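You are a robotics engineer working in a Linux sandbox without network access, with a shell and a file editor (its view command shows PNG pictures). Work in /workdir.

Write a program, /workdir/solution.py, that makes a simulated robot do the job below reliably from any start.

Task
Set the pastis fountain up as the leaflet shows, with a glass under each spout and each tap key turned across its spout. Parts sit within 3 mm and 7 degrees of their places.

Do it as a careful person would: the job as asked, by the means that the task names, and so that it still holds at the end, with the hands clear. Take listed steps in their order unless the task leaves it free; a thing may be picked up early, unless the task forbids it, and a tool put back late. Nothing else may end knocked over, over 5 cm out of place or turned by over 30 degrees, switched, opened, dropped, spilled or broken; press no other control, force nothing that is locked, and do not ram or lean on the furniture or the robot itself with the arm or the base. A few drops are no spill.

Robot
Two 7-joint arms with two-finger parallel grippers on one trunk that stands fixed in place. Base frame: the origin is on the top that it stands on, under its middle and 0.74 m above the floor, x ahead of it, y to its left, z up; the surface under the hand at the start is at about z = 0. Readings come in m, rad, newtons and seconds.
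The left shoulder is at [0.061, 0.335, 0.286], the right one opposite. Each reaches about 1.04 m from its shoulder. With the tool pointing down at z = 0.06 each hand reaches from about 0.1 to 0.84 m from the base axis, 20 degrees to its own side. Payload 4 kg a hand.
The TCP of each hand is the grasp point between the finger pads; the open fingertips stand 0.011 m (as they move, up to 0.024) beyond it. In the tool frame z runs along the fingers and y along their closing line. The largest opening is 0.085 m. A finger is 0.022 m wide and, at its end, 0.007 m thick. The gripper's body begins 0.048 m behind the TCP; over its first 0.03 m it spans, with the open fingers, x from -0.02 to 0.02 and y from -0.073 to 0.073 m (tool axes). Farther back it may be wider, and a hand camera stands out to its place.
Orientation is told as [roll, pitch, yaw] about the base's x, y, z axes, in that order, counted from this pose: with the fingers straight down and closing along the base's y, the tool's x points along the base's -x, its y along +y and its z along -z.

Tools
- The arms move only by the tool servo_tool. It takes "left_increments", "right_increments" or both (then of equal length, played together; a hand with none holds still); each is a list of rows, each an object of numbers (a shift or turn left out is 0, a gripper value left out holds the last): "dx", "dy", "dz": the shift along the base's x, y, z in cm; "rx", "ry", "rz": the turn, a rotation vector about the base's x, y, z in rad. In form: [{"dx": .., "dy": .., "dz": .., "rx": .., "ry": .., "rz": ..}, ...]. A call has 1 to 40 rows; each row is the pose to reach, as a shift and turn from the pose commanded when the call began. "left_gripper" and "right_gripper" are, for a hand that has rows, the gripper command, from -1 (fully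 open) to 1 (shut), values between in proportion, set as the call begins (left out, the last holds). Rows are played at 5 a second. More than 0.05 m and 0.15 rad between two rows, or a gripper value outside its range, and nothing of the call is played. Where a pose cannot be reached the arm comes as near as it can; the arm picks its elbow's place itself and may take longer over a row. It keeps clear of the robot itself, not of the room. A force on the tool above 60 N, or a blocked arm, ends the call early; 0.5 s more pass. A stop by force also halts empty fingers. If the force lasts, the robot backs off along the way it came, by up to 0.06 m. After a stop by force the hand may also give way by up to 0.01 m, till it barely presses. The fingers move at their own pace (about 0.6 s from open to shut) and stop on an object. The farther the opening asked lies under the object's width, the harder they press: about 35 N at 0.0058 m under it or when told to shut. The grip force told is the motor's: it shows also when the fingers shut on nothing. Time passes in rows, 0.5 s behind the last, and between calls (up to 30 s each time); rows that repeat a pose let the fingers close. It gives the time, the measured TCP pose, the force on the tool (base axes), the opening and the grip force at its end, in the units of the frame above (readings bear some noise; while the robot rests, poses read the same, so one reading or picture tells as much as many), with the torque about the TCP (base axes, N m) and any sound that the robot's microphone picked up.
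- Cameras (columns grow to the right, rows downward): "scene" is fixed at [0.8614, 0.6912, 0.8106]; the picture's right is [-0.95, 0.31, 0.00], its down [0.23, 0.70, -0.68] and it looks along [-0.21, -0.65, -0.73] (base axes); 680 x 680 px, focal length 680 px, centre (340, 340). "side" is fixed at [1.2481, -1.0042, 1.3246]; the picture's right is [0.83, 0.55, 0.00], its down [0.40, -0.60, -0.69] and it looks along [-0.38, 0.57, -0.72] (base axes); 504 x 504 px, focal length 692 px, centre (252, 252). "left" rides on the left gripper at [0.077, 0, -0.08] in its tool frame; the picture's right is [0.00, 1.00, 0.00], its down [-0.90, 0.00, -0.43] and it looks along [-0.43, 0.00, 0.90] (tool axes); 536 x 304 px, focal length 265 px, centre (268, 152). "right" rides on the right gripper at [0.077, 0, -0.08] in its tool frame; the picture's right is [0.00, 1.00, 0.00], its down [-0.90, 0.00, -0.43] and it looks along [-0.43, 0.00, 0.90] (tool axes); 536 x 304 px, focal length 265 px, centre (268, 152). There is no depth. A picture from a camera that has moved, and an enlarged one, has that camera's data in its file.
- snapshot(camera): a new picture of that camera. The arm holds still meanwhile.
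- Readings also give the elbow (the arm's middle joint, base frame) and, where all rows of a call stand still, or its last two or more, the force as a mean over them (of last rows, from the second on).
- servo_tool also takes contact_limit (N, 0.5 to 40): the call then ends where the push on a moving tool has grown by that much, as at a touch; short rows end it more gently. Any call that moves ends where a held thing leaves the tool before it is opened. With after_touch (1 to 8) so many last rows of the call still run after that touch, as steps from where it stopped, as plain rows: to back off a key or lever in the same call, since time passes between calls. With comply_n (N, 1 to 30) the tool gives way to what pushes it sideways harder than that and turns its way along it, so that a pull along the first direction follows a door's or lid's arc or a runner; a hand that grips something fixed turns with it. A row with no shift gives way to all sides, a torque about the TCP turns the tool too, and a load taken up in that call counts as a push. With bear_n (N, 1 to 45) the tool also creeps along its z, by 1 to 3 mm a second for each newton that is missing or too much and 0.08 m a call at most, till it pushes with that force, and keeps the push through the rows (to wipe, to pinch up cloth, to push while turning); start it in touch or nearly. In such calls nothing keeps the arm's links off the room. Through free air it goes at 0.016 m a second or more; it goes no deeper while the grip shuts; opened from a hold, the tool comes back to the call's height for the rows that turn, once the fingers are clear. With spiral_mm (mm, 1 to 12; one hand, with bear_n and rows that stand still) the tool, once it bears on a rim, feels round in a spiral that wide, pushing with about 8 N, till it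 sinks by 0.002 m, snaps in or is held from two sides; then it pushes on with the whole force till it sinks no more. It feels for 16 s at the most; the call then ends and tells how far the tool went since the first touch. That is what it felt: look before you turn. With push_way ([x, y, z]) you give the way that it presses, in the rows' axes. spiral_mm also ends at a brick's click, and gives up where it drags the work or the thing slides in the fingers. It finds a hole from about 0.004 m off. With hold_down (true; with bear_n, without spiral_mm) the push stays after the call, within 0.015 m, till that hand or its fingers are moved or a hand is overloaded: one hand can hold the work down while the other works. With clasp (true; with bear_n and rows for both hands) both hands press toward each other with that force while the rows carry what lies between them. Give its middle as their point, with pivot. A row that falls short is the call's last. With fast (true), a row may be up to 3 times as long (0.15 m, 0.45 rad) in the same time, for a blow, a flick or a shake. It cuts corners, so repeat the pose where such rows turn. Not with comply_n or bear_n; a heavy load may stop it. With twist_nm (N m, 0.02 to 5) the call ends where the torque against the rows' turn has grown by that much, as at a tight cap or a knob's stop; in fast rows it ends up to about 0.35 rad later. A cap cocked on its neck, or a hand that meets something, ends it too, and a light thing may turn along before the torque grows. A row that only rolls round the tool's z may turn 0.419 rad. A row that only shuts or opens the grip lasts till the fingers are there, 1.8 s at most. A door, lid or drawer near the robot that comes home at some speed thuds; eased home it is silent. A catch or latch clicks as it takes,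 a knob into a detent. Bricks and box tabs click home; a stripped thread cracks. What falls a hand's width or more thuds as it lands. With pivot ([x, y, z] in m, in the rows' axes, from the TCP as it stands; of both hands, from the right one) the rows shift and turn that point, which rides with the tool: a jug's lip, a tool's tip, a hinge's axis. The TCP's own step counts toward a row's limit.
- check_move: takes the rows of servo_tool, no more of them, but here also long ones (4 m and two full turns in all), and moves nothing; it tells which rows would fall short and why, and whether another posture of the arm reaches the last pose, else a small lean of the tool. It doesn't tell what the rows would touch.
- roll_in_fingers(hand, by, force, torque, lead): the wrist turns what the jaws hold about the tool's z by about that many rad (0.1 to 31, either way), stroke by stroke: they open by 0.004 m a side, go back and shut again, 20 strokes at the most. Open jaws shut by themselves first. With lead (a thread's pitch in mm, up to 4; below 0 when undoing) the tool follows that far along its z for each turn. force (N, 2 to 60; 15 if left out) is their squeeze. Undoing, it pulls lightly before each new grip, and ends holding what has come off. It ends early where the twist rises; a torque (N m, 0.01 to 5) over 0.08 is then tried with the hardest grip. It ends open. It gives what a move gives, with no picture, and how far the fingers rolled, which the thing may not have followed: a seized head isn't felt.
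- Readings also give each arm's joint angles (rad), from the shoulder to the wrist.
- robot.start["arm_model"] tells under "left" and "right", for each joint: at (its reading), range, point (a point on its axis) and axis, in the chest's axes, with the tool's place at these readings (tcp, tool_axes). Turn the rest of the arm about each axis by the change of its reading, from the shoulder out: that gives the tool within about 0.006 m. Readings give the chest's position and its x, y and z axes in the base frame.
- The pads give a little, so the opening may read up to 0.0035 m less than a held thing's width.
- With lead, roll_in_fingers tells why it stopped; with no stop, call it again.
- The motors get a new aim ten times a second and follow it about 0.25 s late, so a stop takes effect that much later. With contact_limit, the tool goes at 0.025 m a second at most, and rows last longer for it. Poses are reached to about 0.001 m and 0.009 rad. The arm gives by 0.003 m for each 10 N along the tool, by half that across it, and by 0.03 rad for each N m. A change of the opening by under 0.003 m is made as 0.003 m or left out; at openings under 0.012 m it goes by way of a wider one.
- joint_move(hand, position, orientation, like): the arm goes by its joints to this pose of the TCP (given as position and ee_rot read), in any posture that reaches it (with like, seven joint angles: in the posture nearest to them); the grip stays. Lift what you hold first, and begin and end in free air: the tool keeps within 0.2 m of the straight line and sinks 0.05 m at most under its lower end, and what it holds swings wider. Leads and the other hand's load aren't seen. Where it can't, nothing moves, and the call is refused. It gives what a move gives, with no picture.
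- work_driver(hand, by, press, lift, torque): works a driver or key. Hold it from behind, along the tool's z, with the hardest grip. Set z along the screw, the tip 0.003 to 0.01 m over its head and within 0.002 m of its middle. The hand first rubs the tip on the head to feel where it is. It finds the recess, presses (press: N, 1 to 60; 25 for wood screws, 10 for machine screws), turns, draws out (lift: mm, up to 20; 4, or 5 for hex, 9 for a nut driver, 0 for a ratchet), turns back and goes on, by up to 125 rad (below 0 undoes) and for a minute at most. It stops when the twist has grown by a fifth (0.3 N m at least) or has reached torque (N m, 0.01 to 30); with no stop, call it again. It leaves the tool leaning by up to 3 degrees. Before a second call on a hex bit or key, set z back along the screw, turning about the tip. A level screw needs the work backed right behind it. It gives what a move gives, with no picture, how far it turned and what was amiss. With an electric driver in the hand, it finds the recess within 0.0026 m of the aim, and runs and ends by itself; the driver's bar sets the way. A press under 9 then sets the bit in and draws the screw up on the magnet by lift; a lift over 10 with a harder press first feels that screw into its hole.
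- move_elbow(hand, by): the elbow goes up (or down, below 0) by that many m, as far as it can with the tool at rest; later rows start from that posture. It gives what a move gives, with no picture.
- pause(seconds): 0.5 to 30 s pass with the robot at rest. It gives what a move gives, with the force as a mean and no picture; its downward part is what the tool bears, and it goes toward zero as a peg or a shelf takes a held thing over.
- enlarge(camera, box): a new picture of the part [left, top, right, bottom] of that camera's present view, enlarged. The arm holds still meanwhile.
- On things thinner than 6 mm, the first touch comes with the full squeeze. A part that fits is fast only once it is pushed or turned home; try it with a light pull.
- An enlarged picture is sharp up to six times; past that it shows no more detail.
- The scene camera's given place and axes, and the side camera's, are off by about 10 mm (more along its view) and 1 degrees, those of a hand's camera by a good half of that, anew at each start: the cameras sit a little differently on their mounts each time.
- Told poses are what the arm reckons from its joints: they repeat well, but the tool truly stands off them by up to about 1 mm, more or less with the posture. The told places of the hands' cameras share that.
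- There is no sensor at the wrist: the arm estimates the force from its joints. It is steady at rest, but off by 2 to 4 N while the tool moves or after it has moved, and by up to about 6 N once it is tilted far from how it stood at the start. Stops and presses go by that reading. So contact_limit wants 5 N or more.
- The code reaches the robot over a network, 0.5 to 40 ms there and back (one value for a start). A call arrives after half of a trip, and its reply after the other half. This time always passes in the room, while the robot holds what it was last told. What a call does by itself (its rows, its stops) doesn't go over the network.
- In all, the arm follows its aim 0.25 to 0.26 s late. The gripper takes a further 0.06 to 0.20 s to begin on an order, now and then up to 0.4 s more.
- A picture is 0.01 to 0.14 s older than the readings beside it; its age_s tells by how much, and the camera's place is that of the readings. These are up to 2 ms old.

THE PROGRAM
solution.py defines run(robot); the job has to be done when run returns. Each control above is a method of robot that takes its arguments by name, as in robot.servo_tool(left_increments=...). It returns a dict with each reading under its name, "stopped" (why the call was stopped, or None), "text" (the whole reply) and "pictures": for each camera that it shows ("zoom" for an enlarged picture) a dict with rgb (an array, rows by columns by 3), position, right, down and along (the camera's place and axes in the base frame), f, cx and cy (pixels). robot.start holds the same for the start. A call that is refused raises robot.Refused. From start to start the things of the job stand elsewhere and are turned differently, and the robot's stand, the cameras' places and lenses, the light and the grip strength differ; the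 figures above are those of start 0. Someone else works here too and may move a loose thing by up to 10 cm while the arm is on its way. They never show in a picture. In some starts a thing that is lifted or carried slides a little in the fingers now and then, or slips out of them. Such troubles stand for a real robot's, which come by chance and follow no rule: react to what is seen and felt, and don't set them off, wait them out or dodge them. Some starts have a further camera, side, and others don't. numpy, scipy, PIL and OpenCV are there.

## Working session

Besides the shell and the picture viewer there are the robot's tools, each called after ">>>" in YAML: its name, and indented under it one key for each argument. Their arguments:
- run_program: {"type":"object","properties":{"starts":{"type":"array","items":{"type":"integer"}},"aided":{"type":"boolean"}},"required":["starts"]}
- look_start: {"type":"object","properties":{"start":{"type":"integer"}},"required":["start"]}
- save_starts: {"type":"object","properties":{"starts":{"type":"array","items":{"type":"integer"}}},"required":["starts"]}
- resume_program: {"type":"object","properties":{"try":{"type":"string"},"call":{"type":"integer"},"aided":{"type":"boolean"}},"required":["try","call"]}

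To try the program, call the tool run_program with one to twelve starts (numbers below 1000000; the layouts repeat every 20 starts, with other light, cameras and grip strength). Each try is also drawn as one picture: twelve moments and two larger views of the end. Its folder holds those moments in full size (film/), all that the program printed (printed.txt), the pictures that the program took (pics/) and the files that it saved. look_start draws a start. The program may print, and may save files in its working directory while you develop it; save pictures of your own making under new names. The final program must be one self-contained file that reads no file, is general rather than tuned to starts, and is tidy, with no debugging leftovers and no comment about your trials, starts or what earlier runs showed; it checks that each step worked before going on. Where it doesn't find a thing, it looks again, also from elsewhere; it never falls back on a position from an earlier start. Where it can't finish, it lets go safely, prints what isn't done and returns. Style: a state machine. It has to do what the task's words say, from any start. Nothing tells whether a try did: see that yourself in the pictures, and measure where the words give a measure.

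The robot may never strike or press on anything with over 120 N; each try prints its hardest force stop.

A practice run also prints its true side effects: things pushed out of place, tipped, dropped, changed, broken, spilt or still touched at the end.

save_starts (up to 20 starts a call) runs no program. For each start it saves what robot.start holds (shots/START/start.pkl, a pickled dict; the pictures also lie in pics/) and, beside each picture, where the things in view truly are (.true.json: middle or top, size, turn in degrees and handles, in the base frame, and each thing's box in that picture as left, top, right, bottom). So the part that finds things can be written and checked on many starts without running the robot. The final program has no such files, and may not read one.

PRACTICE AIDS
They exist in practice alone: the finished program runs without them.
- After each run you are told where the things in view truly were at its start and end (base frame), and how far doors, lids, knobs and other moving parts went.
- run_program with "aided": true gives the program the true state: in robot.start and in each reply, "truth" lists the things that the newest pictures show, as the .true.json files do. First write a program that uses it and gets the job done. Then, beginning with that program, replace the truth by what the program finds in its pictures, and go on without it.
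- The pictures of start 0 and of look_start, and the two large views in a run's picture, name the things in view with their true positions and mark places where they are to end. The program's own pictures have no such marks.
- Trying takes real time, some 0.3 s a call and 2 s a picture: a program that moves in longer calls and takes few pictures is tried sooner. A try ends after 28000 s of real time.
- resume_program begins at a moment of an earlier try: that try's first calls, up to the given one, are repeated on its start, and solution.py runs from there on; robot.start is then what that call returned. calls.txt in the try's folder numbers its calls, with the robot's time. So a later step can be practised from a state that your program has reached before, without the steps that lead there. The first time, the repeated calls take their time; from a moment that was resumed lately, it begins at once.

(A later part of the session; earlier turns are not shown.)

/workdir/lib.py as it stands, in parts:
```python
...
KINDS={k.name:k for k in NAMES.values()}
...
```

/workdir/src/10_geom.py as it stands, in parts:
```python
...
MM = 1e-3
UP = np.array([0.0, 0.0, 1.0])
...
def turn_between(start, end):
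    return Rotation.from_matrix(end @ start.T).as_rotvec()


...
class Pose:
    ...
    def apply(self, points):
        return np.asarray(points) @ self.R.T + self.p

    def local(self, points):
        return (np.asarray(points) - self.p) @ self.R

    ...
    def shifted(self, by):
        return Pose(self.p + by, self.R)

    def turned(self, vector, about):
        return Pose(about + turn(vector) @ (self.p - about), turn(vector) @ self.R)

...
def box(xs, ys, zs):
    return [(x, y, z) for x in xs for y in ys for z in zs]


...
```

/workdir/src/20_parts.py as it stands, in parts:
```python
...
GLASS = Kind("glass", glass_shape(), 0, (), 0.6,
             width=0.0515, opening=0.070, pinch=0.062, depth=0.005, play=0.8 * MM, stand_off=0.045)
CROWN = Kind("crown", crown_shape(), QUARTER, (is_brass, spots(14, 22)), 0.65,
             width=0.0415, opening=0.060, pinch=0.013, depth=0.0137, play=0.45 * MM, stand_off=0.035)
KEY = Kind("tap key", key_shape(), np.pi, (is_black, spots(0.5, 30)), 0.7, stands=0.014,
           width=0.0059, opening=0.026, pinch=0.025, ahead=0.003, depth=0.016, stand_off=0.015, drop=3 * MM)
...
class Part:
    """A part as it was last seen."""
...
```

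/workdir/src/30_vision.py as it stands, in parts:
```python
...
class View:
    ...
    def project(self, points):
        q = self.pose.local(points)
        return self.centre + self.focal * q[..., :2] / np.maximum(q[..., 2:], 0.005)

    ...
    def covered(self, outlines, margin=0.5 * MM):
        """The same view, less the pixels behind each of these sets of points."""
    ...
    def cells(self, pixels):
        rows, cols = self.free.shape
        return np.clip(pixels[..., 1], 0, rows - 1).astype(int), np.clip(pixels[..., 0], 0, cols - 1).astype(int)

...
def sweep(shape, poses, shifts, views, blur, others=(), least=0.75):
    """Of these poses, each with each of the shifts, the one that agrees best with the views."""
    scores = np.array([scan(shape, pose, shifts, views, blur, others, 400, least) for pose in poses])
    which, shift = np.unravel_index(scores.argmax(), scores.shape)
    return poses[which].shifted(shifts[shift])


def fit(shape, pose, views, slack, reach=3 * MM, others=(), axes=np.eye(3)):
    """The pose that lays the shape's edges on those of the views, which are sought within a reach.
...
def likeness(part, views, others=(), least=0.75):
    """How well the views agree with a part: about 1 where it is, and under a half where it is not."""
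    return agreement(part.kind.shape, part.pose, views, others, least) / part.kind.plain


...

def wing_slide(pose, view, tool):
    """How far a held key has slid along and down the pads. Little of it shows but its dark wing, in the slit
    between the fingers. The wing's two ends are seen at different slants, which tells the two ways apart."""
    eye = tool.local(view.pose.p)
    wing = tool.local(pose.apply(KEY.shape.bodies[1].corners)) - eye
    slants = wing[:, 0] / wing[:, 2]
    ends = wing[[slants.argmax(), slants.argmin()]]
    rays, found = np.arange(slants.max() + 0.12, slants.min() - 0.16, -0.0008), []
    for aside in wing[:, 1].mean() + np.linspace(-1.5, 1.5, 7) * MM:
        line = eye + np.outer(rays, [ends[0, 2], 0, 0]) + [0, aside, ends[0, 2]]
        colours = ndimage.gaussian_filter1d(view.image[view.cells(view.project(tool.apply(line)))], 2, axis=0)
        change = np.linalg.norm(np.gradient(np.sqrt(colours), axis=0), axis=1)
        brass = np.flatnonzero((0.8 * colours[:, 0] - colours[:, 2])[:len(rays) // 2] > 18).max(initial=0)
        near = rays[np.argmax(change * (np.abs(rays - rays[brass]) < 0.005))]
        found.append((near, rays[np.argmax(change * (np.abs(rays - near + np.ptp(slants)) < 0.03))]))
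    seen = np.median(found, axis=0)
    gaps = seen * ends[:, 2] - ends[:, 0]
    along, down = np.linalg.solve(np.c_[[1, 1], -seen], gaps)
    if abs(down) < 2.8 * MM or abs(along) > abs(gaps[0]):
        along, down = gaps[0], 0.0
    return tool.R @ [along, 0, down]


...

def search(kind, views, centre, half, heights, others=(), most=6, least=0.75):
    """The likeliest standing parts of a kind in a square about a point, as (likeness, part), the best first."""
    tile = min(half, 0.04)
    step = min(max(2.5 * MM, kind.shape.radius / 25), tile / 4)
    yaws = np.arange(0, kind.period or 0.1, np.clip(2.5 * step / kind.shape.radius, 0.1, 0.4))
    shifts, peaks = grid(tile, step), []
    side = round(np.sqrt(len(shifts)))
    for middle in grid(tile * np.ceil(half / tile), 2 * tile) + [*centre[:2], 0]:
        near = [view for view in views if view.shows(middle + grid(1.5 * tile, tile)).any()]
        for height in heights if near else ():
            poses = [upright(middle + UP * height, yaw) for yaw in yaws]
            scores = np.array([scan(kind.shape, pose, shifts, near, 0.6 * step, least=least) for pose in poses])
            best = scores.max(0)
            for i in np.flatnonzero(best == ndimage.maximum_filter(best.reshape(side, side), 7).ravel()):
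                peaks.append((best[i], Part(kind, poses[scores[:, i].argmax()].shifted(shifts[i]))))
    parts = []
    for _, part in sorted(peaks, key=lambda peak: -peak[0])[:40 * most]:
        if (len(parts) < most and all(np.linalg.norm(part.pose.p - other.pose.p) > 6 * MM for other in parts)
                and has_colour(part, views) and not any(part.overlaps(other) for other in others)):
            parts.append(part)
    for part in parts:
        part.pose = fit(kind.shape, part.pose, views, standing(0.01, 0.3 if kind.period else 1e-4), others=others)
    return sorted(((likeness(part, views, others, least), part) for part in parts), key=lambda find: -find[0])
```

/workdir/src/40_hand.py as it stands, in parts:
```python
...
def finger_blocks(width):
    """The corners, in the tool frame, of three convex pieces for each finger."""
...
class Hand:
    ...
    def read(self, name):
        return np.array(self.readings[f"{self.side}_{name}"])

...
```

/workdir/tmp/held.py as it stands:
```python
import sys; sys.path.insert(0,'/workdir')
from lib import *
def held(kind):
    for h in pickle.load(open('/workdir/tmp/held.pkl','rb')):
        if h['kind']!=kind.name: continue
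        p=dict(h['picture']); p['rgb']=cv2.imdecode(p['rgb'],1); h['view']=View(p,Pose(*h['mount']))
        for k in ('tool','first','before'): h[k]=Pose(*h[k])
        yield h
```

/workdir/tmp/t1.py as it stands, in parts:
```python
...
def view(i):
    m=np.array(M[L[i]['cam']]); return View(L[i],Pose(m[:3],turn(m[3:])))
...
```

View /workdir/tmp/a.png

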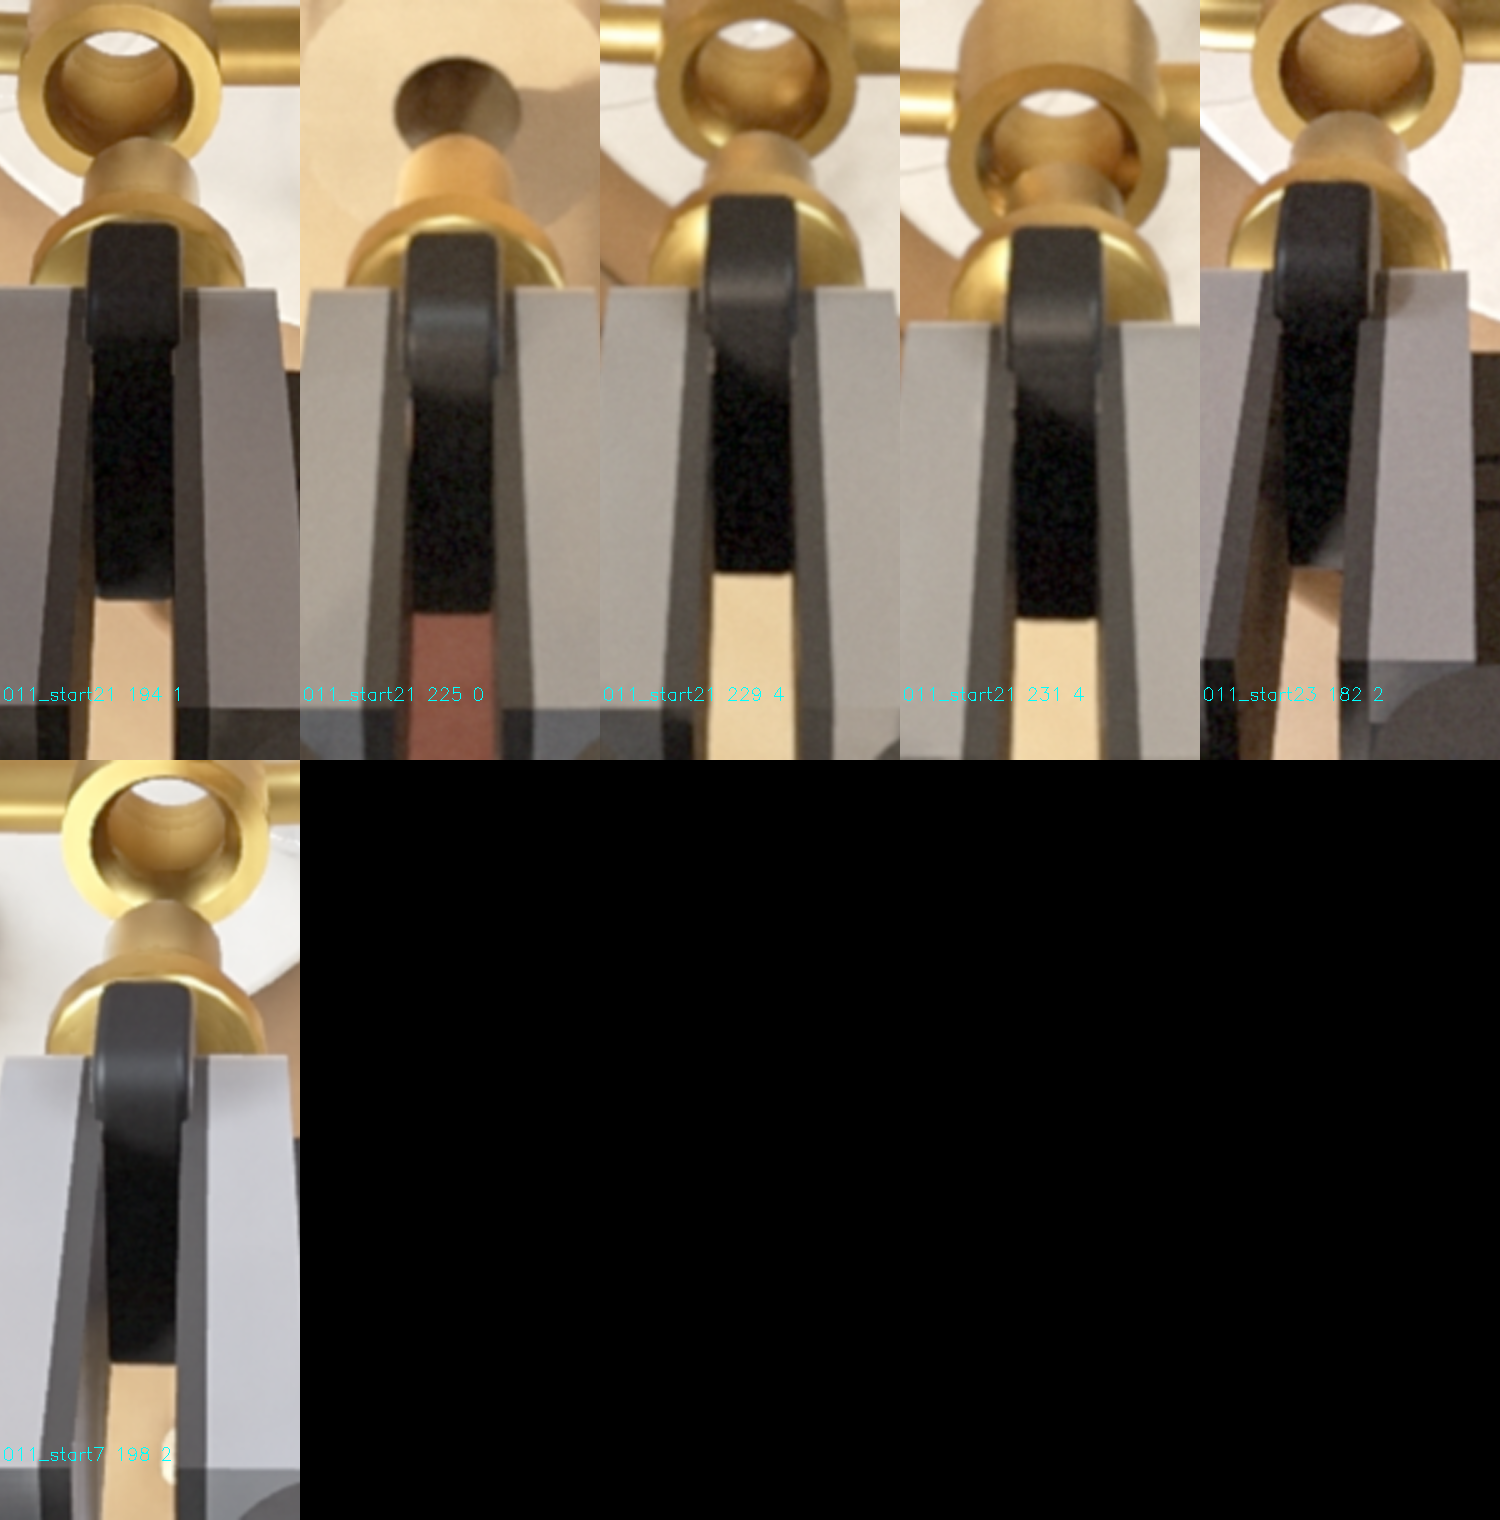

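```bash
cd /workdir && python3 - <<'E'
s=open('src/30_vision.py').read()
a=s.index('def wing_slide'); b=s.index('def search(')
new='''def wing_ends(pose, view, tool):
    """The near and the far end of a key's wing, from the hand's camera, along the tool's axes."""
    wing = (pose.apply(KEY.shape.bodies[1].corners) - view.pose.p) @ tool.R
    slants = wing[:, 0] / wing[:, 2]
    return np.array([[wing[i, 0], wing[:, 1].mean(), wing[i, 2]] for i in (slants.argmax(), slants.argmin())])


def wing_slants(pose, view, tool):
    """The slants at which the ends of a held key's dark wing show, in the slit between the fingers."""
    near, far = wing_ends(pose, view, tool)
    first, last = near[0] / near[2], far[0] / far[2]
    rays, found = np.arange(first + 0.12, last - 0.16, -0.0008), []
    for aside in near[1] + np.linspace(-1.5, 1.5, 7) * MM:
        line = view.pose.p + (np.outer(rays, [near[2], 0, 0]) + [0, aside, near[2]]) @ tool.R.T
        colours = ndimage.gaussian_filter1d(view.image[view.cells(view.project(line))], 2, axis=0)
        change = np.linalg.norm(np.gradient(np.sqrt(colours), axis=0), axis=1)
        brass = np.flatnonzero((0.8 * colours[:, 0] - colours[:, 2])[:len(rays) // 2] > 18).max(initial=0)
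        begin = rays[np.argmax(change * (np.abs(rays - rays[brass]) < 0.005))]
        found.append((begin, rays[np.argmax(change * (np.abs(rays - (begin + last - first)) < 0.03))]))
    return np.median(found, axis=0)


def held_key_poses(pose, view, tool):
    """The poses that agree with the ends of a held key's wing. Little else of it shows, and only the two
    ends together tell a slide along the pads from one down them."""
    slants, poses = wing_slants(pose, view, tool), []

    def gaps(pose):
        ends = wing_ends(pose, view, tool)
        return slants * ends[:, 2] - ends[:, 0]

    if abs(gaps(pose)[0]) < 1.2 * MM:
        return [pose.shifted(tool.R[:, 0] * gaps(pose)[0])]
    for pitch in np.linspace(-0.12, 0.12, 25):
        pitched = pose.turned(tool.R[:, 1] * pitch, pose.apply(UP * KEY.pinch))
        along, down = np.linalg.solve(np.c_[[1, 1], -slants], gaps(pitched))
        poses.append(pitched.shifted(tool.R @ [along, 0, down]))
    return poses


def refine_held(part, view, tool):
    """The likeness and the pose of a part that may have slid and turned between the fingers of a tool."""
    kind = part.kind

    def best_of(poses, shifts, blur, slack):
        pose = sweep(kind.shape, poses, np.array(shifts) * MM @ tool.R.T, [view], blur, (), 0.3)
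        slack = [*np.multiply(slack, MM), 0.02, 0.02, 0.02 if kind.period else 1e-4]
        pose = fit(kind.shape, pose, [view], slack, 2 * MM, (), tool.R)
        return likeness(Part(kind, pose), [view], (), 0.3), pose

    if kind is KEY:
        shifts = box([0], np.arange(-1.5, 1.6, 0.25), [0])
        return best_of(held_key_poses(part.pose, view, tool), shifts, 0.3 * MM, (0.2, 1, 0.1))
    slides = box(np.arange(-10, 10, 0.7), (-1, 0, 1), np.arange(-5, 9, 0.7))
    score, pose = best_of([part.pose], slides, 0.5 * MM, (2, 1, 2))
    if score < 1:
        angles = np.linspace(-0.09, 0.09, 7)
        turns = box([0], angles, angles) if kind is CROWN else box(angles, angles, [0])
        poses = [part.pose.turned(tool.R @ vector, part.pose.apply(UP * kind.pinch)) for vector in turns]
        score, pose = max((score, pose), best_of(poses, slides[::2], 0.7 * MM, (2, 1, 2)), key=lambda find: find[0])
    return score, pose


'''
open('src/30_vision.py','w').write(s[:a]+new+s[b:])
E
cd tmp && cat > k10.py <<'E'
from held import *
rng=np.random.default_rng(0)
STEP=int(os.environ.get('STEP',1))
for K in [KINDS[a] for a in sys.argv[1:]]:
  E=[]; t0=time.time()
  for i,h in enumerate(held(K)):
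    tool=h['tool']; v=h['view'].covered((tool.apply(b) for b in finger_blocks(h['w']))); pose=tool@h['first']; t=h['truth']
    if not t or h['idx']>2: continue
    mid=K.shape.middle
    tr=(tool.local(t['centre'])-tool.local(pose.apply(mid)))/MM
    if i%STEP and np.abs(tr).max()<2.2: continue
    sc,p=refine_held(Part(K,pose),v,tool); d=(p.apply(mid)-pose.apply(mid))@tool.R/MM
    off=np.array([[rng.choice([-5.5,5.5]),0,0],[0,0,-rng.uniform(2.5,6)]][rng.integers(2)])
    rv=rng.uniform(-0.07,0.07,3)*[K is GLASS,1,K is CROWN]
    sc2,p2=refine_held(Part(K,p.turned(tool.R@rv,p.apply(UP*K.pinch)).shifted(tool.R@off*MM)),v,tool); d2=(p2.p-p.p)@tool.R/MM; r2=np.degrees(turn_between(p.R,p2.R)@tool.R)
    E.append(np.r_[d-tr,d2,r2,sc,sc2])
    if np.abs(d-tr).max()>2.3 or np.abs(tr).max()>2.4 or np.abs(d2[:2]).max()>1.5 or abs(d2[2])>3 or np.abs(r2[:2]).max()>2 or min(sc,sc2)<0.55 or abs(np.degrees(p.tilt)-t.get('tilt',0))>2: print(h['run'],h['call'],h['idx'],'fit',d.round(1),round(sc,2),'tilt',round(np.degrees(p.tilt),1),'| off',off.round(1),d2.round(1),r2.round(1),round(sc2,2),'| truth',tr.round(1),t.get('tilt'))
  E=np.array(E); print('==',K.name,len(E),np.median(E,0).round(2),(1.48*np.median(np.abs(E-np.median(E,0)),0)).round(2),round(time.time()-t0))
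E
(python3 k10.py "tap key"; STEP=3 python3 k10.py stem lid seal) > k10a.txt & STEP=3 python3 k10.py glass crown globe strainer > k10b.txt; wait; cat k10a.txt k10b.txt
```

```text
009_start12 187 0 fit [ 1.1 -0.1  0. ] 1.13 tilt 0.1 | off [ 0.   0.  -2.5] [-0.8  1.  -2.6] [-0.  -3.8  0. ] 0.06 | truth [ 0.4 -0.  -0.4] 0
009_start12 225 0 fit [ 0.8 -0.5  0. ] 1.2 tilt 0.4 | off [ 0.   0.  -3.9] [-1.5 -0.   1.5] [-0.  -0.7  0.1] 1.04 | truth [ 0.4 -0.2 -0.3] 0
009_start13 176 1 fit [-0.2  1.   0. ] 1.11 tilt 0.9 | off [ 0.   0.  -3.3] [-11.   -0.2   5.6] [  0.2 -10.2  -0.1] 1.05 | truth [ 0.2  0.1 -0.4] 0
009_start13 213 1 fit [1.1 0.6 0. ] 0.88 tilt 0.3 | off [ 0.   0.  -3.2] [-8.2  0.1  4.5] [-0.1 -7.9  0. ] 0.65 | truth [ 1.3 -0.3 -0.5] 1
009_start14 217 1 fit [-3.  -0.7  3.4] 0.85 tilt 6.9 | off [ 0.  0. -4.] [-5.   0.   1.2] [-0.1 -6.4  0.2] 1.23 | truth [ 0.6 -0.9 -0.3] 0
009_start14 232 0 fit [-0.   1.1  0. ] 1.21 tilt 0.8 | off [ 0.   0.  -2.6] [-0.9  0.4 -2.7] [ 0.1 -4.  -0.1] 0.53 | truth [-0.   0.7  0. ] 0
009_start15 208 0 fit [ 0.9 -0.3  0. ] 0.97 tilt 0.1 | off [ 0.   0.  -4.4] [-6.2 -0.3  3.2] [ 0.2 -6.5 -0. ] 0.52 | truth [ 1.1 -0.8 -0.2] 1
009_start15 228 0 fit [ 0.8 -0.4  0. ] 0.96 tilt 0.1 | off [ 0.   0.  -4.6] [-8.8 -0.4  4. ] [ 0.  -9.9  0.2] 1.04 | truth [ 0.6  0.  -0.4] 0
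009_start15 232 1 fit [-2.8 -0.5  3.3] 0.54 tilt 7.2 | off [ 0.   0.  -2.7] [-4.7 -0.1  0.8] [ 0.1 -6.4  0. ] 0.75 | truth [ 1.5  0.1 -0.5] 0
009_start16 231 0 fit [ 1.  -0.7  0. ] 1.2 tilt 0.4 | off [5.5 0.  0. ] [-9.7  0.2  4.8] [-0.  -9.6  0.5] 1.01 | truth [1.2 0.3 0.4] 0
009_start4 404 1 fit [0.7 0.3 0. ] 0.94 tilt 0.1 | off [-5.5  0.   0. ] [-3.6  1.   1.8] [ 0.4 -3.7 -0.4] 0.75 | truth [ 0.1  0.1 -0.9] 0
009_start4 420 0 fit [0.9 1.2 0. ] 0.98 tilt 0.1 | off [ 0.   0.  -2.9] [-0.6 -0.  -3. ] [-0.3 -3.8  0.2] 0.45 | truth [ 0.2  0.2 -0.4] 0
009_start6 172 1 fit [-0.6  0.8  0. ] 0.95 tilt 0.4 | off [ 0.   0.  -4.8] [ 2.1  0.5 -3.9] [-0.1 -0.7  0. ] 0.47 | truth [-1.1  0.  -0.2] 1
009_start6 205 0 fit [-2.7 -0.3  3.6] 0.61 tilt 6.9 | off [ 0.   0.  -3.6] [-3.2 -0.1  0.9] [ 0.2 -4.   0. ] 0.71 | truth [0.6 0.1 0. ] 0
009_start8 209 0 fit [1.2 0.8 0. ] 0.9 tilt 0.4 | off [-5.5  0.   0. ] [-7.9 -0.   4.4] [-0.1 -7.2 -0.7] 1.09 | truth [0.6 0.2 0.2] 0
009_start8 213 1 fit [-3.7  0.4  4.1] 0.38 tilt 6.7 | off [ 0.   0.  -2.9] [-4.3  0.5  1.3] [-0.1 -5.2  0.1] 1.02 | truth [0.6 0.5 0.1] 0
009_start8 231 1 fit [0.7 0.7 0. ] 0.93 tilt 0.6 | off [ 0.   0.  -4.4] [-1.5 -0.1  1.6] [ 0.1 -0.5 -0.5] 0.96 | truth [0.5 0.2 0.2] 0
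009_start8 251 1 fit [-3.3  1.4  3.8] 0.96 tilt 6.8 | off [5.5 0.  0. ] [-3.8 -0.1  0.8] [ 0.1 -5.2 -0.2] 1.14 | truth [ 0.9 -0.1 -0.5] 0
009_start9 174 1 fit [ 0.7 -0.7  0. ] 1.13 tilt 0.3 | off [-5.5  0.   0. ] [-7.7  0.   3.7] [ 0.1 -8.   0.1] 1.03 | truth [ 1.  -1.4 -0.5] 0
009_start9 189 0 fit [0.8 0.5 0. ] 1.0 tilt 0.1 | off [ 0.   0.  -3.2] [-0.7  0.8 -3.3] [-0.2 -4.  -0.3] 0.42 | truth [1.2 0.2 0.1] 0
009_start9 231 1 fit [1. 1. 0.] 1.11 tilt 0.5 | off [-5.5  0.   0. ] [-8.1 -0.2  4.2] [ 0.1 -8.1 -0.1] 1.08 | truth [ 0.2 -0.2 -0.1] 0
010_start10 173 0 fit [-0.4 -1.3  0. ] 1.16 tilt 0.4 | off [ 0.   0.  -4.5] [-7.7 -0.   3.3] [ 0.1 -8.3  0.1] 1.12 | truth [-0.4  0.1 -0.9] 0
010_start10 197 1 fit [ 1.4 -0.4  0.4] 0.9 tilt 0.2 | off [5.5 0.  0. ] [-9.1 -0.1  4. ] [-0.  -9.6  0.1] 0.83 | truth [ 1.8 -0.3 -0.5] 0
010_start10 218 2 fit [0.7 0.1 0. ] 1.02 tilt 0.3 | off [5.5 0.  0. ] [-8.7 -0.3  4.3] [ 0.2 -8.6 -0. ] 0.76 | truth [ 0.5  0.  -0.5] 0
010_start10 232 0 fit [-0.2 -0.5 -0. ] 0.9 tilt 0.2 | off [ 0.   0.  -3.4] [-10.3   0.1   6.4] [ 0.2 -9.  -0. ] 0.68 | truth [-1.5 -0.6  2.5] 2
010_start10 236 1 fit [-0.2 -0.4 -0. ] 0.94 tilt 0.1 | off [ 0.  0. -5.] [-2.2 -0.2  2.8] [ 0.3 -0.5 -0. ] 1.08 | truth [-1.8 -0.9  1.8] 2
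010_start10 238 2 fit [ 0.  -0.3 -0. ] 0.67 tilt 0.7 | off [ 0.   0.  -5.2] [-1.8 -0.2  2.5] [ 0.3 -0.2 -0. ] 0.89 | truth [-1.5 -0.7  2. ] 1
010_start10 252 0 fit [ 0.4 -1.7  0. ] 1.12 tilt 0.9 | off [ 0.   0.  -3.3] [-8.1 -0.   4.4] [-0.  -7.9  0.3] 1.12 | truth [-0.1 -0.2 -0.5] 0
010_start10 257 1 fit [-0.8 -1.2  0. ] 1.0 tilt 0.7 | off [ 0.   0.  -4.9] [-5.6  0.  -1.8] [  0.  -10.2   0.4] 0.94 | truth [-0.  -0.6 -0.4] 1
010_start10 259 2 fit [-0.1 -1.1  0. ] 0.85 tilt 0.6 | off [-5.5  0.   0. ] [-6.7 -0.   3.7] [ 0.1 -6.3  0.6] 0.94 | truth [ 0.4  0.1 -0.6] 1
010_start17 187 2 fit [-1.4 -1.2  2. ] 0.84 tilt 6.3 | off [ 0.   0.  -4.2] [-0.1 -0.  -0.1] [-0.1 -0.3  0.3] 0.84 | truth [ 1.5  0.1 -0.6] 1
010_start17 201 0 fit [ 1.2 -0.2  0. ] 0.89 tilt 0.2 | off [ 0.   0.  -5.5] [-7.5  1.1  4. ] [-0.1 -8.  -0. ] 0.81 | truth [ 0.4  0.5 -0.4] 0
010_start17 205 1 fit [1.3 0.8 0. ] 0.87 tilt 1.1 | off [ 0.   0.  -5.8] [-7.9  0.1  2.8] [-0.1 -9.8 -0.6] 1.03 | truth [ 0.6  0.5 -0.5] 1
010_start17 207 2 fit [1.3 0.7 0. ] 0.74 tilt 1.3 | off [ 0.   0.  -2.7] [-6.5  0.1  4.1] [-0.1 -5.7 -0.1] 1.05 | truth [ 1.8  0.1 -0.5] 1
010_start17 220 0 fit [1.2 0.  0. ] 0.92 tilt 0.5 | off [ 0.   0.  -3.2] [-7.1  0.9  4.1] [ 0.  -6.8 -0. ] 0.92 | truth [0.4 0.3 0.5] 0
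010_start17 224 1 fit [ 0.9 -0.1  0. ] 0.77 tilt 1.3 | off [5.5 0.  0. ] [-9.3  1.   5. ] [-0.1 -9.2 -0. ] 1.03 | truth [ 0.6  0.3 -0.4] 1
010_start17 228 2 fit [1.1 0.2 0. ] 0.8 tilt 1.2 | off [ 0.   0.  -5.4] [-6.5  0.7  3.5] [ 0.  -6.4 -0.1] 0.89 | truth [0.4 0.7 0.3] 1
010_start18 175 0 fit [0.5 0.9 0. ] 1.12 tilt 1.1 | off [5.5 0.  0. ] [-6.5  0.   2.6] [-0.  -7.5 -0.2] 1.13 | truth [ 0.1 -0.3 -0.8] 1
010_start18 179 1 fit [-0.1 -0.1  0. ] 1.12 tilt 0.7 | off [5.5 0.  0. ] [-7.5 -0.2  2.9] [ 0.1 -8.8 -0. ] 0.64 | truth [ 1.4  0.  -0.3] 1
010_start18 199 1 fit [ 0.9 -0.2  0. ] 0.67 tilt 0.3 | off [ 0.  0. -4.] [-7.  -0.4  3.8] [ 0.2 -6.9  0.1] 0.66 | truth [ 0.8  0.8 -0.1] 0
010_start18 201 2 fit [1.  0.1 0. ] 0.72 tilt 0.8 | off [5.5 0.  0. ] [-10.1  -1.    4.7] [ -0.  -10.8   0.2] 0.89 | truth [ 1.1  0.4 -0.6] 1
010_start18 218 1 fit [ 1.1 -0.2  0. ] 0.83 tilt 0.7 | off [ 0.   0.  -5.2] [-7.7 -0.9  3. ] [ 0.1 -8.9  0.2] 0.85 | truth [ 1.1 -0.2  0.3] 1
010_start18 220 2 fit [1.2 0.1 0. ] 0.92 tilt 0.5 | off [5.5 0.  0. ] [-8.3 -0.2  3.8] [ 0.1 -8.9  0.1] 0.74 | truth [ 1.2 -0.  -0.1] 0
010_start18 234 0 fit [0.5 1.1 0. ] 1.15 tilt 1.3 | off [ 0.   0.  -3.6] [-5.5 -0.   2.3] [-0.  -6.2 -0.3] 1.09 | truth [ 0.8 -0.1  0.1] 1
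010_start18 239 1 fit [-1.9  1.   7.6] 0.99 tilt 7.1 | off [5.5 0.  0. ] [-2.8  0.1  0.5] [ 0.5 -4.  -0.6] 1.07 | truth [ 0.9 -0.3  5.3] 2
010_start18 241 2 fit [-1.9  1.2  7.7] 1.0 tilt 7.1 | off [5.5 0.  0. ] [-1.2 -0.1  0.4] [ 0.2 -1.8 -0.2] 1.08 | truth [0.4 0.1 5.1] 2
010_start18 259 1 fit [0.5 0.5 0. ] 1.05 tilt 0.5 | off [ 0.   0.  -5.6] [-8.1  0.5  3.4] [ 0.2 -9.2 -0.2] 1.08 | truth [-0.4 -0.5 -0.1] 1
010_start19 175 0 fit [0.7 1.3 0. ] 1.09 tilt 0.9 | off [-5.5  0.   0. ] [-7.4  0.2  3.4] [ 0.1 -8.1 -0.3] 1.02 | truth [ 1.1 -0.3 -0.4] 1
010_start19 195 0 fit [0.7 0.8 1.3] 1.07 tilt 0.2 | off [ 0.   0.  -4.6] [-7.9  0.1  2.7] [-0.2 -9.6 -0.1] 0.78 | truth [ 0.8 -0.3 -0. ] 0
010_start19 218 1 fit [0.5 1.1 0. ] 1.11 tilt 0.6 | off [ 0.   0.  -2.9] [-0.7 -0.1 -3. ] [ 0.2 -4.  -0.1] 0.71 | truth [0.9 0.1 0.2] 0
010_start19 220 2 fit [0.5 0.8 0. ] 0.91 tilt 0.6 | off [5.5 0.  0. ] [-7.8  0.2  4.1] [-0.  -7.4 -0.2] 1.0 | truth [ 0.6  0.1 -0.1] 0
010_start19 241 2 fit [-2.7  1.2  3.9] 0.96 tilt 7.6 | off [5.5 0.  0. ] [-1.  -0.1  0.2] [ 0.1 -1.4 -0.1] 1.0 | truth [0.9 0.1 0.1] 1
010_start28 188 0 fit [0.5 1.  0. ] 0.91 tilt 0.9 | off [-5.5  0.   0. ] [-8.7  0.4  4.1] [ 0.3 -9.  -0.6] 0.97 | truth [ 1.9 -0.8 -0.6] 1
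010_start28 192 1 fit [-3.4  1.5  4.8] 0.88 tilt 7.2 | off [ 0.   0.  -4.3] [-6.6  0.1  1.4] [ 0.1 -8.6 -0.3] 1.15 | truth [ 1.8 -0.7  1. ] 1
010_start28 194 2 fit [0.1 1.5 2.6] 1.02 tilt 0.9 | off [5.5 0.  0. ] [-6.7  0.1  2.8] [-0.  -7.4 -0.4] 1.03 | truth [1.4 0.2 1. ] 1
010_start28 231 1 fit [ 0.5 -0.3  1.7] 0.78 tilt 0.7 | off [-5.5  0.   0. ] [-8.  -0.2  3.5] [ 0.3 -8.7  0.1] 0.77 | truth [ 1.3 -0.6  0.2] 1
010_start28 252 1 fit [ 0.5 -0.2  0. ] 1.02 tilt 0.6 | off [5.5 0.  0. ] [-0.3 -0.   0.7] [0.1 0.4 0. ] 1.05 | truth [ 2.7 -0.1 -0.8] 0
010_start28 254 2 fit [ 0.6 -0.2  0. ] 0.88 tilt 0.6 | off [5.5 0.  0. ] [ 0.8 -0.1 -0.5] [0.1 0.7 0. ] 0.96 | truth [ 2.5  0.2 -0.7] 0
010_start5 175 1 fit [-2.1 -1.8  3.2] 0.94 tilt 7.2 | off [-5.5  0.   0. ] [-0.5  0.2  0. ] [-0.2 -0.8  0.8] 1.08 | truth [ 1.3  0.5 -0.5] 0
010_start5 177 2 fit [-1.8 -1.7  2.4] 0.99 tilt 6.9 | off [ 0.   0.  -2.6] [ 0.9  0.2 -2.6] [-0.4 -1.1  0.5] 0.92 | truth [ 1.2 -0.3 -0.9] 1
010_start5 195 1 fit [0.8 0.3 0. ] 0.76 tilt 0.7 | off [ 0.   0.  -4.1] [-6.  -0.6  2.6] [ 0.2 -6.7  0. ] 0.52 | truth [ 0.7  0.1 -0.8] 1
010_start5 232 0 fit [ 0.5 -1.4  0. ] 0.91 tilt 0.4 | off [5.5 0.  0. ] [-6.3 -0.2  3.9] [-0.2 -6.2  0.3] 1.12 | truth [1.1 0.6 0. ] 0
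010_start5 237 1 fit [-0.9 -0.5  0. ] 0.9 tilt 0.8 | off [5.5 0.  0. ] [-7.8 -0.7  3.1] [-0.1 -9.4  0.1] 0.97 | truth [ 1.2  0.4 -0.8] 0
010_start7 201 1 fit [0.6 1.2 0. ] 0.75 tilt 0.7 | off [ 0.   0.  -4.1] [-5.2  0.4  3.1] [-0.1 -5.1 -0.4] 0.91 | truth [-0.9 -0.1 -0.5] 0
010_start8 200 2 fit [ 1.  -0.4  0. ] 0.9 tilt 0.4 | off [-5.5  0.   0. ] [-6.9 -0.1  3.1] [ 0.2 -7.8  0.2] 0.77 | truth [ 1.  -0.7 -0.5] 0
010_start8 214 0 fit [0.9 0.7 0. ] 0.82 tilt 0.4 | off [-5.5  0.   0. ] [-8.6  0.5  4.1] [ 0.2 -9.  -0.5] 1.05 | truth [ 0.1 -0.2  0.2] 0
010_start8 218 1 fit [-0.6  1.   3.2] 0.82 tilt 1.6 | off [5.5 0.  0. ] [-7.3 -0.   3.7] [ 0.1 -7.7 -0.4] 1.05 | truth [1.  0.7 1.1] 1
010_start8 220 2 fit [-3.8  0.9  5.6] 0.91 tilt 7.0 | off [ 0.   0.  -3.8] [-1.9  0.   0.6] [ 0.1 -2.7 -0.2] 0.97 | truth [0.8 0.9 1.4] 1
011_start10 230 2 fit [-0.2  0.2  0. ] 1.07 tilt 0.3 | off [ 0.   0.  -2.6] [ 0.1  0.  -2.6] [-0.2 -3.7 -0.2] 0.63 | truth [ 0.6 -0.  -0.5] 0
011_start10 244 0 fit [-1.5 -1.   0.3] 1.12 tilt 0.9 | off [5.5 0.  0. ] [-6.8  0.   3. ] [-0.3 -7.4  0.5] 1.12 | truth [-1.   0.5 -0.7] 1
011_start10 249 1 fit [ 0.1 -1.1 -0. ] 0.85 tilt 0.7 | off [ 0.   0.  -5.7] [ 0.9 -0.1 -8.6] [ 0.1 -7.1  0.2] 0.85 | truth [-1.8  0.1  2.2] 2
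011_start10 251 2 fit [ 0.4 -0.8 -0. ] 0.66 tilt 0.2 | off [5.5 0.  0. ] [-9.1  0.   6.1] [-0.1 -8.3  0.1] 1.14 | truth [-1.5  0.2  2.7] 2
011_start18 199 0 fit [ 0.  -0.3  0. ] 1.02 tilt 0.3 | off [ 0.   0.  -5.2] [-8.1 -0.5  2.5] [ -0.2 -10.3   1.1] 0.99 | truth [0.7 0.2 0.1] 0
011_start18 203 1 fit [ 0.5 -0.3  0. ] 0.85 tilt 0.2 | off [-5.5  0.   0. ] [-6.7 -0.4  3.7] [-0.2 -6.7  1.3] 0.96 | truth [ 0.4  0.2 -0. ] 0
011_start18 218 0 fit [ 0.4 -0.1  0. ] 0.99 tilt 0.4 | off [ 0.   0.  -4.3] [-7.4 -0.5  3.6] [-0.3 -7.8  1.1] 1.11 | truth [0.9 0.4 0.3] 1
011_start18 222 1 fit [-0.  -0.1  0. ] 0.89 tilt 0.4 | off [ 0.   0.  -2.8] [-8.1 -0.5  4. ] [-0.1 -8.7  1.2] 1.07 | truth [-0.  -0.   0.2] 0
011_start18 243 1 fit [0.8 1.2 0. ] 1.05 tilt 0.4 | off [ 0.   0.  -4.4] [-6.9  0.2  3. ] [-0.1 -7.9 -0.3] 1.09 | truth [ 0.4  0.8 -0.8] 0
011_start18 245 2 fit [1.1 0.8 0. ] 1.03 tilt 0.4 | off [ 0.   0.  -4.8] [-7.5 -0.   3.3] [-0.1 -8.6 -0.1] 1.0 | truth [ 0.8 -0.4 -0.6] 0
011_start20 195 1 fit [-3.9  1.2  1.8] 0.92 tilt 6.7 | off [-5.5  0.   0. ] [ 0.2  0.1 -0.8] [-0.  -0.5 -0.4] 0.88 | truth [ 0.6  0.2 -0.6] 0
011_start20 197 2 fit [-3.7  1.   1.3] 0.93 tilt 6.2 | off [5.5 0.  0. ] [-4.3  0.1  0.2] [-0.1 -6.8 -0.3] 0.61 | truth [ 0.3 -0.8 -1.1] 0
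011_start20 211 0 fit [ 0.6  0.3 -0. ] 1.08 tilt 0.2 | off [-5.5  0.   0. ] [-7.3  0.4  4.2] [-0.3 -7.4 -0.3] 1.07 | truth [-0.4 -0.   0.6] 1
011_start20 219 2 fit [ 0.7  0.2 -0. ] 0.95 tilt 0.5 | off [ 0.   0.  -5.2] [-4.7  0.  -1.6] [-0.1 -9.  -0.1] 0.87 | truth [-1.1 -0.   1.4] 0
011_start20 259 2 fit [ 0.9  1.4 -0. ] 0.94 tilt 0.5 | off [ 0.   0.  -3.3] [-3.3  0.   0.5] [-0.  -4.8 -0.2] 0.95 | truth [ 0.1 -0.  -1.6] 1
011_start21 196 2 fit [-1.1  0.8  3.3] 1.06 tilt 0.8 | off [ 0.   0.  -3.5] [ 0.1 -0.  -0. ] [-0.   0.1  0. ] 1.07 | truth [-2.4  0.1  2.5] 1
011_start21 225 0 fit [-0. -0.  0.] 1.06 tilt 0.1 | off [ 0.   0.  -3.7] [-10.    0.1   4.4] [ -0.3 -10.7  -0.2] 1.0 | truth [ 0.2 -0.4  0.2] 0
011_start21 229 1 fit [-1.2 -0.2  4.9] 0.9 tilt 4.1 | off [ 0.   0.  -2.8] [ 0.   0.1 -2.9] [-0.1 -2.7 -0.1] 0.74 | truth [-1.  -0.1  3.9] 4
011_start21 231 2 fit [-1.1  0.1  4.7] 0.93 tilt 3.6 | off [5.5 0.  0. ] [-5.3  0.2  1.9] [-0.3 -6.4 -0.2] 1.07 | truth [-1.1  0.4  3.2] 4
011_start22 198 0 fit [ 0.2 -0.4  0. ] 1.14 tilt 0.5 | off [ 0.   0.  -3.5] [-0.5 -0.5 -3.6] [ 0.3 -3.8  0.2] 0.54 | truth [ 1.   0.5 -0.4] 1
011_start22 202 1 fit [ 1.  -0.6  0. ] 0.98 tilt 0.3 | off [5.5 0.  0. ] [-8.4 -0.   4.3] [-0.1 -8.9  0.1] 0.95 | truth [ 0.8 -0.5  0.3] 0
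011_start22 245 2 fit [ 0.1 -0.2  0. ] 0.89 tilt 0.2 | off [ 0.   0.  -4.8] [-8.7 -0.1  3.7] [ 0.2 -9.7  0.1] 0.94 | truth [-0.5 -0.2  0.5] 0
011_start22 264 1 fit [-3.3  0.6  4.8] 0.95 tilt 6.3 | off [ 0.   0.  -3.4] [-1.3 -0.1  0.3] [ 0.1 -1.9  0.1] 0.91 | truth [ 0.1 -0.1  1.9] 1
011_start22 266 2 fit [-3.4  0.4  4.8] 0.99 tilt 6.3 | off [-5.5  0.   0. ] [-0.5 -0.1  0.1] [ 0.1 -0.7  0.1] 1.03 | truth [0.1 0.3 2.2] 1
011_start23 182 1 fit [-3.6  0.3  5.2] 0.96 tilt 7.0 | off [5.5 0.  0. ] [-0.2 -0.1  0.1] [ 0.2 -0.2  0.2] 1.0 | truth [ 0.  -0.2  3.8] 2
011_start23 184 2 fit [ 0.8  1.1 -0. ] 0.41 tilt 0.6 | off [ 0.   0.  -5.1] [-7.9 -0.1  4.4] [ 0.  -8.8  0.1] 0.98 | truth [-0.2  0.4  3.2] 2
011_start23 202 1 fit [ 0.1 -0.1  0. ] 0.95 tilt 0.3 | off [-5.5  0.   0. ] [-6.5  0.3  3.3] [-0.2 -7.3 -0.3] 1.05 | truth [-0.5 -0.3 -0.2] 0
011_start23 217 0 fit [0.3 0.1 0. ] 1.03 tilt 0.5 | off [-5.5  0.   0. ] [-6.6  0.2  3.4] [-0.  -7.3 -0.1] 0.9 | truth [-0.6 -0.5 -0.2] 0
011_start23 221 1 fit [0.  0.4 0. ] 0.91 tilt 0.3 | off [5.5 0.  0. ] [-4.8  0.   2.9] [ 0.  -4.5 -0.1] 0.92 | truth [0.  0.2 0.3] 0
011_start23 225 2 fit [-0.2  0.5  0. ] 1.01 tilt 0.3 | off [5.5 0.  0. ] [-5.6  0.2  2.7] [-0.2 -6.1 -0.1] 0.97 | truth [ 0.2 -0.1  0. ] 1
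011_start7 198 1 fit [ 0.9 -0.2 -0. ] 0.64 tilt 0.5 | off [ 0.   0.  -4.6] [-9.5 -0.2  4.2] [  0.1 -11.2   0.1] 0.99 | truth [-1.   1.   1.5] 2
011_start7 200 2 fit [ 0.5  0.1 -0. ] 0.65 tilt 0.7 | off [-5.5  0.   0. ] [-7.6 -0.   4.8] [-0.2 -7.9 -0.1] 0.95 | truth [-1.4  0.6  1.5] 2
011_start7 213 0 fit [ 1.  -0.3 -0. ] 1.07 tilt 0.4 | off [-5.5  0.   0. ] [-1.5  0.   1.2] [-0.2 -1.8 -0. ] 0.93 | truth [-0.2  0.3  0.6] 0
011_start7 220 2 fit [ 0.4 -0.2  0. ] 0.93 tilt 0.1 | off [ 0.   0.  -3.2] [-7.9 -0.2  3.9] [ 0.1 -8.1  0.2] 0.95 | truth [-1.1  0.2  0.3] 0
011_start7 241 2 fit [-0.1 -0.7  0. ] 0.97 tilt 0.1 | off [ 0.   0.  -2.7] [-6.6 -0.1  3.1] [ 0.2 -7.4  0.1] 0.98 | truth [-1.3 -0.2 -0.7] 0
== tap key 238 [ 0.03  0.23  0.36 -0.67 -0.01  0.69  0.   -0.57 -0.01  0.99  1.  ] [0.93 0.79 0.6  1.08 0.06 1.07 0.15 1.35 0.12 0.13 0.12] 33
010_start7 57 1 fit [-0.2 -0.5  6.1] 1.17 tilt 0.1 | off [ 0.   0.  -3.2] [ 0.2  0.  -0.8] [-0.  -0.2 -0.1] 1.17 | truth [-0.9  0.3  5.3] 0
010_start7 60 2 fit [-0.2 -0.3  5.6] 1.22 tilt 0.1 | off [ 0.   0.  -5.7] [-0.  -0.   0.1] [ 0.   0.  -0.1] 1.21 | truth [-0.4  0.4  5.2] 0
010_start8 57 0 fit [-1.6  0.7  2. ] 1.19 tilt 0.4 | off [-5.5  0.   0. ] [-1.4  0.4  6.9] [-0.3  2.7 -0.1] 1.03 | truth [-1.   0.  -0.3] 0
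011_start10 60 1 fit [-0.5  0.2  4.8] 1.18 tilt 0.2 | off [ 0.  0. -5.] [-0.   0.1 -0.9] [-0.1 -0.4 -0.1] 1.21 | truth [-0.5  0.2  4.4] 0
011_start10 70 2 fit [-0.7 -0.2  4.9] 1.19 tilt 0.2 | off [ 0.   0.  -5.9] [ 0.  -0.   0.4] [ 0.   0.2 -0. ] 1.19 | truth [ 0.1 -0.1  5.2] 0
011_start18 54 0 fit [-0.6 -0.7  0.7] 1.21 tilt 0.6 | off [ 0.  0. -3.] [-0.8 -0.   4.2] [0.1 1.4 0. ] 1.08 | truth [ 0.1 -0.4 -0.6] 0
011_start20 53 0 fit [0.1 0.5 0.2] 1.21 tilt 0.4 | off [-5.5  0.   0. ] [-1.2  0.   5.8] [ 0.   2.5 -0.1] 1.08 | truth [-0.5 -0.1  0.2] 0
011_start8 55 0 fit [-1.1  0.4  1.2] 1.17 tilt 0.4 | off [-5.5  0.   0. ] [ 0.7 -0.  -4. ] [ 0.1 -1.3 -0. ] 1.12 | truth [-1.2  0.1 -0.6] 0
== stem 26 [-0.03 -0.08  0.48 -0.07  0.    0.33 -0.    0.11 -0.03  1.18  1.17] [0.43 0.59 0.58 0.22 0.04 0.91 0.03 0.17 0.06 0.03 0.06] 12
009_start13 309 1 fit [ 0.5  1.1 -0.4] 1.02 tilt 0.3 | off [-5.5  0.   0. ] [ 0.  -0.2  1.1] [0.3 3.8 0. ] 1.01 | truth [ 0.6  0.1 -0.3] 1
009_start8 346 1 fit [-5.8  1.3 -0.7] 1.0 tilt 2.6 | off [ 0.   0.  -5.8] [0.8 0.1 0.3] [-0.4  2.8 -0. ] 1.0 | truth [-5.5  0.  -0.7] 3
010_start10 348 0 fit [-0.4 -1.2 -0.6] 1.09 tilt 0.6 | off [-5.5  0.   0. ] [0.8 0.  0.8] [0.  3.7 0. ] 1.03 | truth [ 0.5 -0.3  0.2] 0
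010_start17 343 0 fit [ 0.5 -0.9 -1. ] 1.09 tilt 0.8 | off [-5.5  0.   0. ] [ 0.5 -0.   1.2] [0.  3.1 0. ] 1.06 | truth [ 1.4 -0.  -0.2] 1
010_start18 337 0 fit [ 0.   1.  -0.8] 1.11 tilt 0.6 | off [ 0.   0.  -4.8] [ 0.5 -0.2  1.7] [0.3 3.4 0. ] 1.09 | truth [ 0.3 -0.3 -0.5] 0
011_start10 328 0 fit [-0.6 -0.9 -0.5] 1.05 tilt 0.8 | off [ 0.   0.  -2.5] [1.  0.1 0.5] [-0.1  3.6 -0. ] 1.04 | truth [-0.2  0.   0.2] 0
011_start10 333 1 fit [-4.5 -0.7  1.3] 1.06 tilt 4.3 | off [5.5 0.  0. ] [ 0.2  0.  -1.2] [-0.  -0.7  0. ] 1.07 | truth [-3.   1.1 -0.7] 3
011_start10 335 2 fit [-4.4 -0.5  1.7] 1.06 tilt 4.2 | off [ 0.   0.  -5.9] [-0.  -0.   0.1] [0.1 0.1 0. ] 1.05 | truth [-2.7  1.  -0.2] 2
011_start20 335 0 fit [-0.   1.5 -0.9] 1.02 tilt 0.5 | off [-5.5  0.   0. ] [ 0.4 -0.2  2.1] [0.3 3.3 0. ] 1.01 | truth [-0.4 -0.2  0.2] 0
011_start7 316 0 fit [ 0.   0.1 -1.3] 1.1 tilt 0.7 | off [ 0.   0.  -4.1] [0.7 0.  1.6] [-0.1  2.2 -0. ] 1.06 | truth [-1.2 -0.5 -0.7] 0
== lid 21 [-0.24  0.26 -0.37  0.23  0.01  0.29  0.01  0.76  0.    1.09  1.06] [0.92 1.5  0.45 0.33 0.06 0.54 0.19 1.61 0.   0.05 0.06] 8
009_start15 270 0 fit [-0.1 -0.5 -0.1] 0.99 tilt 1.3 | off [ 0.   0.  -4.8] [-1.  -0.   1.3] [ 0.3 -2.1 -0. ] 0.96 | truth [ 0.4 -0.4 -0.5] 2
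011_start7 255 0 fit [-0.7 -0.6  0.8] 1.04 tilt 0.3 | off [ 0.   0.  -4.2] [-1.1  0.   1.3] [-0. -2.  0.] 1.04 | truth [-1.3 -0.5 -0.6] 0
== seal 18 [-0.26 -0.11  0.65 -0.1   0.    0.12 -0.04 -0.17  0.    0.99  0.97] [0.42 0.46 0.51 0.39 0.02 0.49 0.22 1.12 0.   0.05 0.06] 14
010_start19 100 2 fit [-0.2 -0.9 -0.4] 1.09 tilt 0.3 | off [5.5 0.  0. ] [ 0.  -0.2  0. ] [ 0.3  0.1 -0. ] 1.11 | truth [-0.8 -2.6 -0.7] 1
010_start28 104 1 fit [-0.6 -1.3  1.2] 1.0 tilt 2.4 | off [ 0.   0.  -4.2] [ 0. -0. -0.] [ 0. -0. -0.] 1.0 | truth [ 0.3 -2.7  1. ] 3
010_start28 106 2 fit [-0.5 -1.1  1.6] 1.06 tilt 1.7 | off [ 0.   0.  -4.1] [ 0.1 -0.3 -0. ] [0.5 0.1 0. ] 1.07 | truth [-0.  -2.4  1.3] 2
010_start7 153 1 fit [-0.6  2.3  1.8] 0.97 tilt 4.6 | off [ 0.   0.  -3.5] [-0.1 -0.4  0.1] [ 0.6 -0.   0. ] 0.96 | truth [-1.8  2.8  1.4] 4
010_start7 155 2 fit [-0.3  2.6  1.7] 1.05 tilt 3.6 | off [-5.5  0.   0. ] [-0.1  0.1 -0. ] [-0.1 -0.2  0. ] 1.06 | truth [-1.9  3.   2. ] 4
010_start8 100 1 fit [ 0.3 -2.  -0.2] 1.05 tilt 4.0 | off [ 0.   0.  -4.5] [ 0.1  0.1 -0.1] [-0.2  0.  -0. ] 1.04 | truth [ 0.8 -2.9 -0.7] 4
010_start8 102 2 fit [-0.7 -1.9  1.3] 1.01 tilt 1.3 | off [ 0.   0.  -4.4] [ 0.3 -2.1 -1.1] [ 3.  -0.8  0.1] 1.13 | truth [ 0.4 -2.4 -0.3] 3
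011_start21 117 1 fit [ 3.4 -3.3  4.6] 1.05 tilt 4.3 | off [ 0.   0.  -5.2] [-0.7  0.4  0.7] [-0.6 -0.2 -0.1] 1.05 | truth [ 1.8 -2.3  5.1] 4
011_start21 119 2 fit [ 3.1 -3.3  5.1] 1.11 tilt 4.1 | off [-5.5  0.   0. ] [-0.2  0.5  0.1] [-0.9 -0.1  0. ] 1.05 | truth [ 1.7 -2.   4.8] 4
== glass 97 [ 0.1   0.17  0.2  -0.01 -0.02  0.03  0.02 -0.01 -0.    1.07  1.06] [0.72 0.81 0.39 0.11 0.13 0.11 0.16 0.09 0.01 0.07 0.07] 138
011_start22 165 1 fit [-0.3 -0.1  5.6] 1.09 tilt 0.3 | off [ 0.   0.  -4.8] [ 0.  -0.1  0. ] [0.1 0.1 0.1] 1.1 | truth [-0.6 -0.6  5.1] 1
011_start22 167 2 fit [-0.1  0.   5.3] 1.1 tilt 5.6 | off [ 0.   0.  -4.6] [-0.1  0.1 -0.2] [-0.2 -0.3 -0.1] 1.07 | truth [-0.2  0.1  5.5] 6
== crown 24 [ 0.12 -0.03  0.46 -0.02 -0.01 -0.03  0.03 -0.08  0.01  1.09  1.09] [0.43 0.56 0.34 0.06 0.08 0.13 0.12 0.22 0.1  0.05 0.04] 19
009_start4 483 1 fit [-0.5  1.3 -0.4] 0.94 tilt 0.2 | off [5.5 0.  0. ] [-3.1  0.4  6.5] [-0.2 -1.6  0. ] 0.88 | truth [-2.3  0.2  0.1] 0
== globe 19 [ 0.05  0.77  0.06 -0.04  0.04  0.01 -0.02 -0.03  0.    0.95  0.95] [0.63 1.3  0.66 0.09 0.08 0.03 0.06 0.04 0.   0.05 0.05] 48
== strainer 19 [-0.6   0.31  0.74  0.04  0.01 -0.02 -0.    0.04 -0.    1.08  1.07] [1.14 1.17 0.36 0.2  0.04 0.1  0.05 0.23 0.   0.02 0.01] 3
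```

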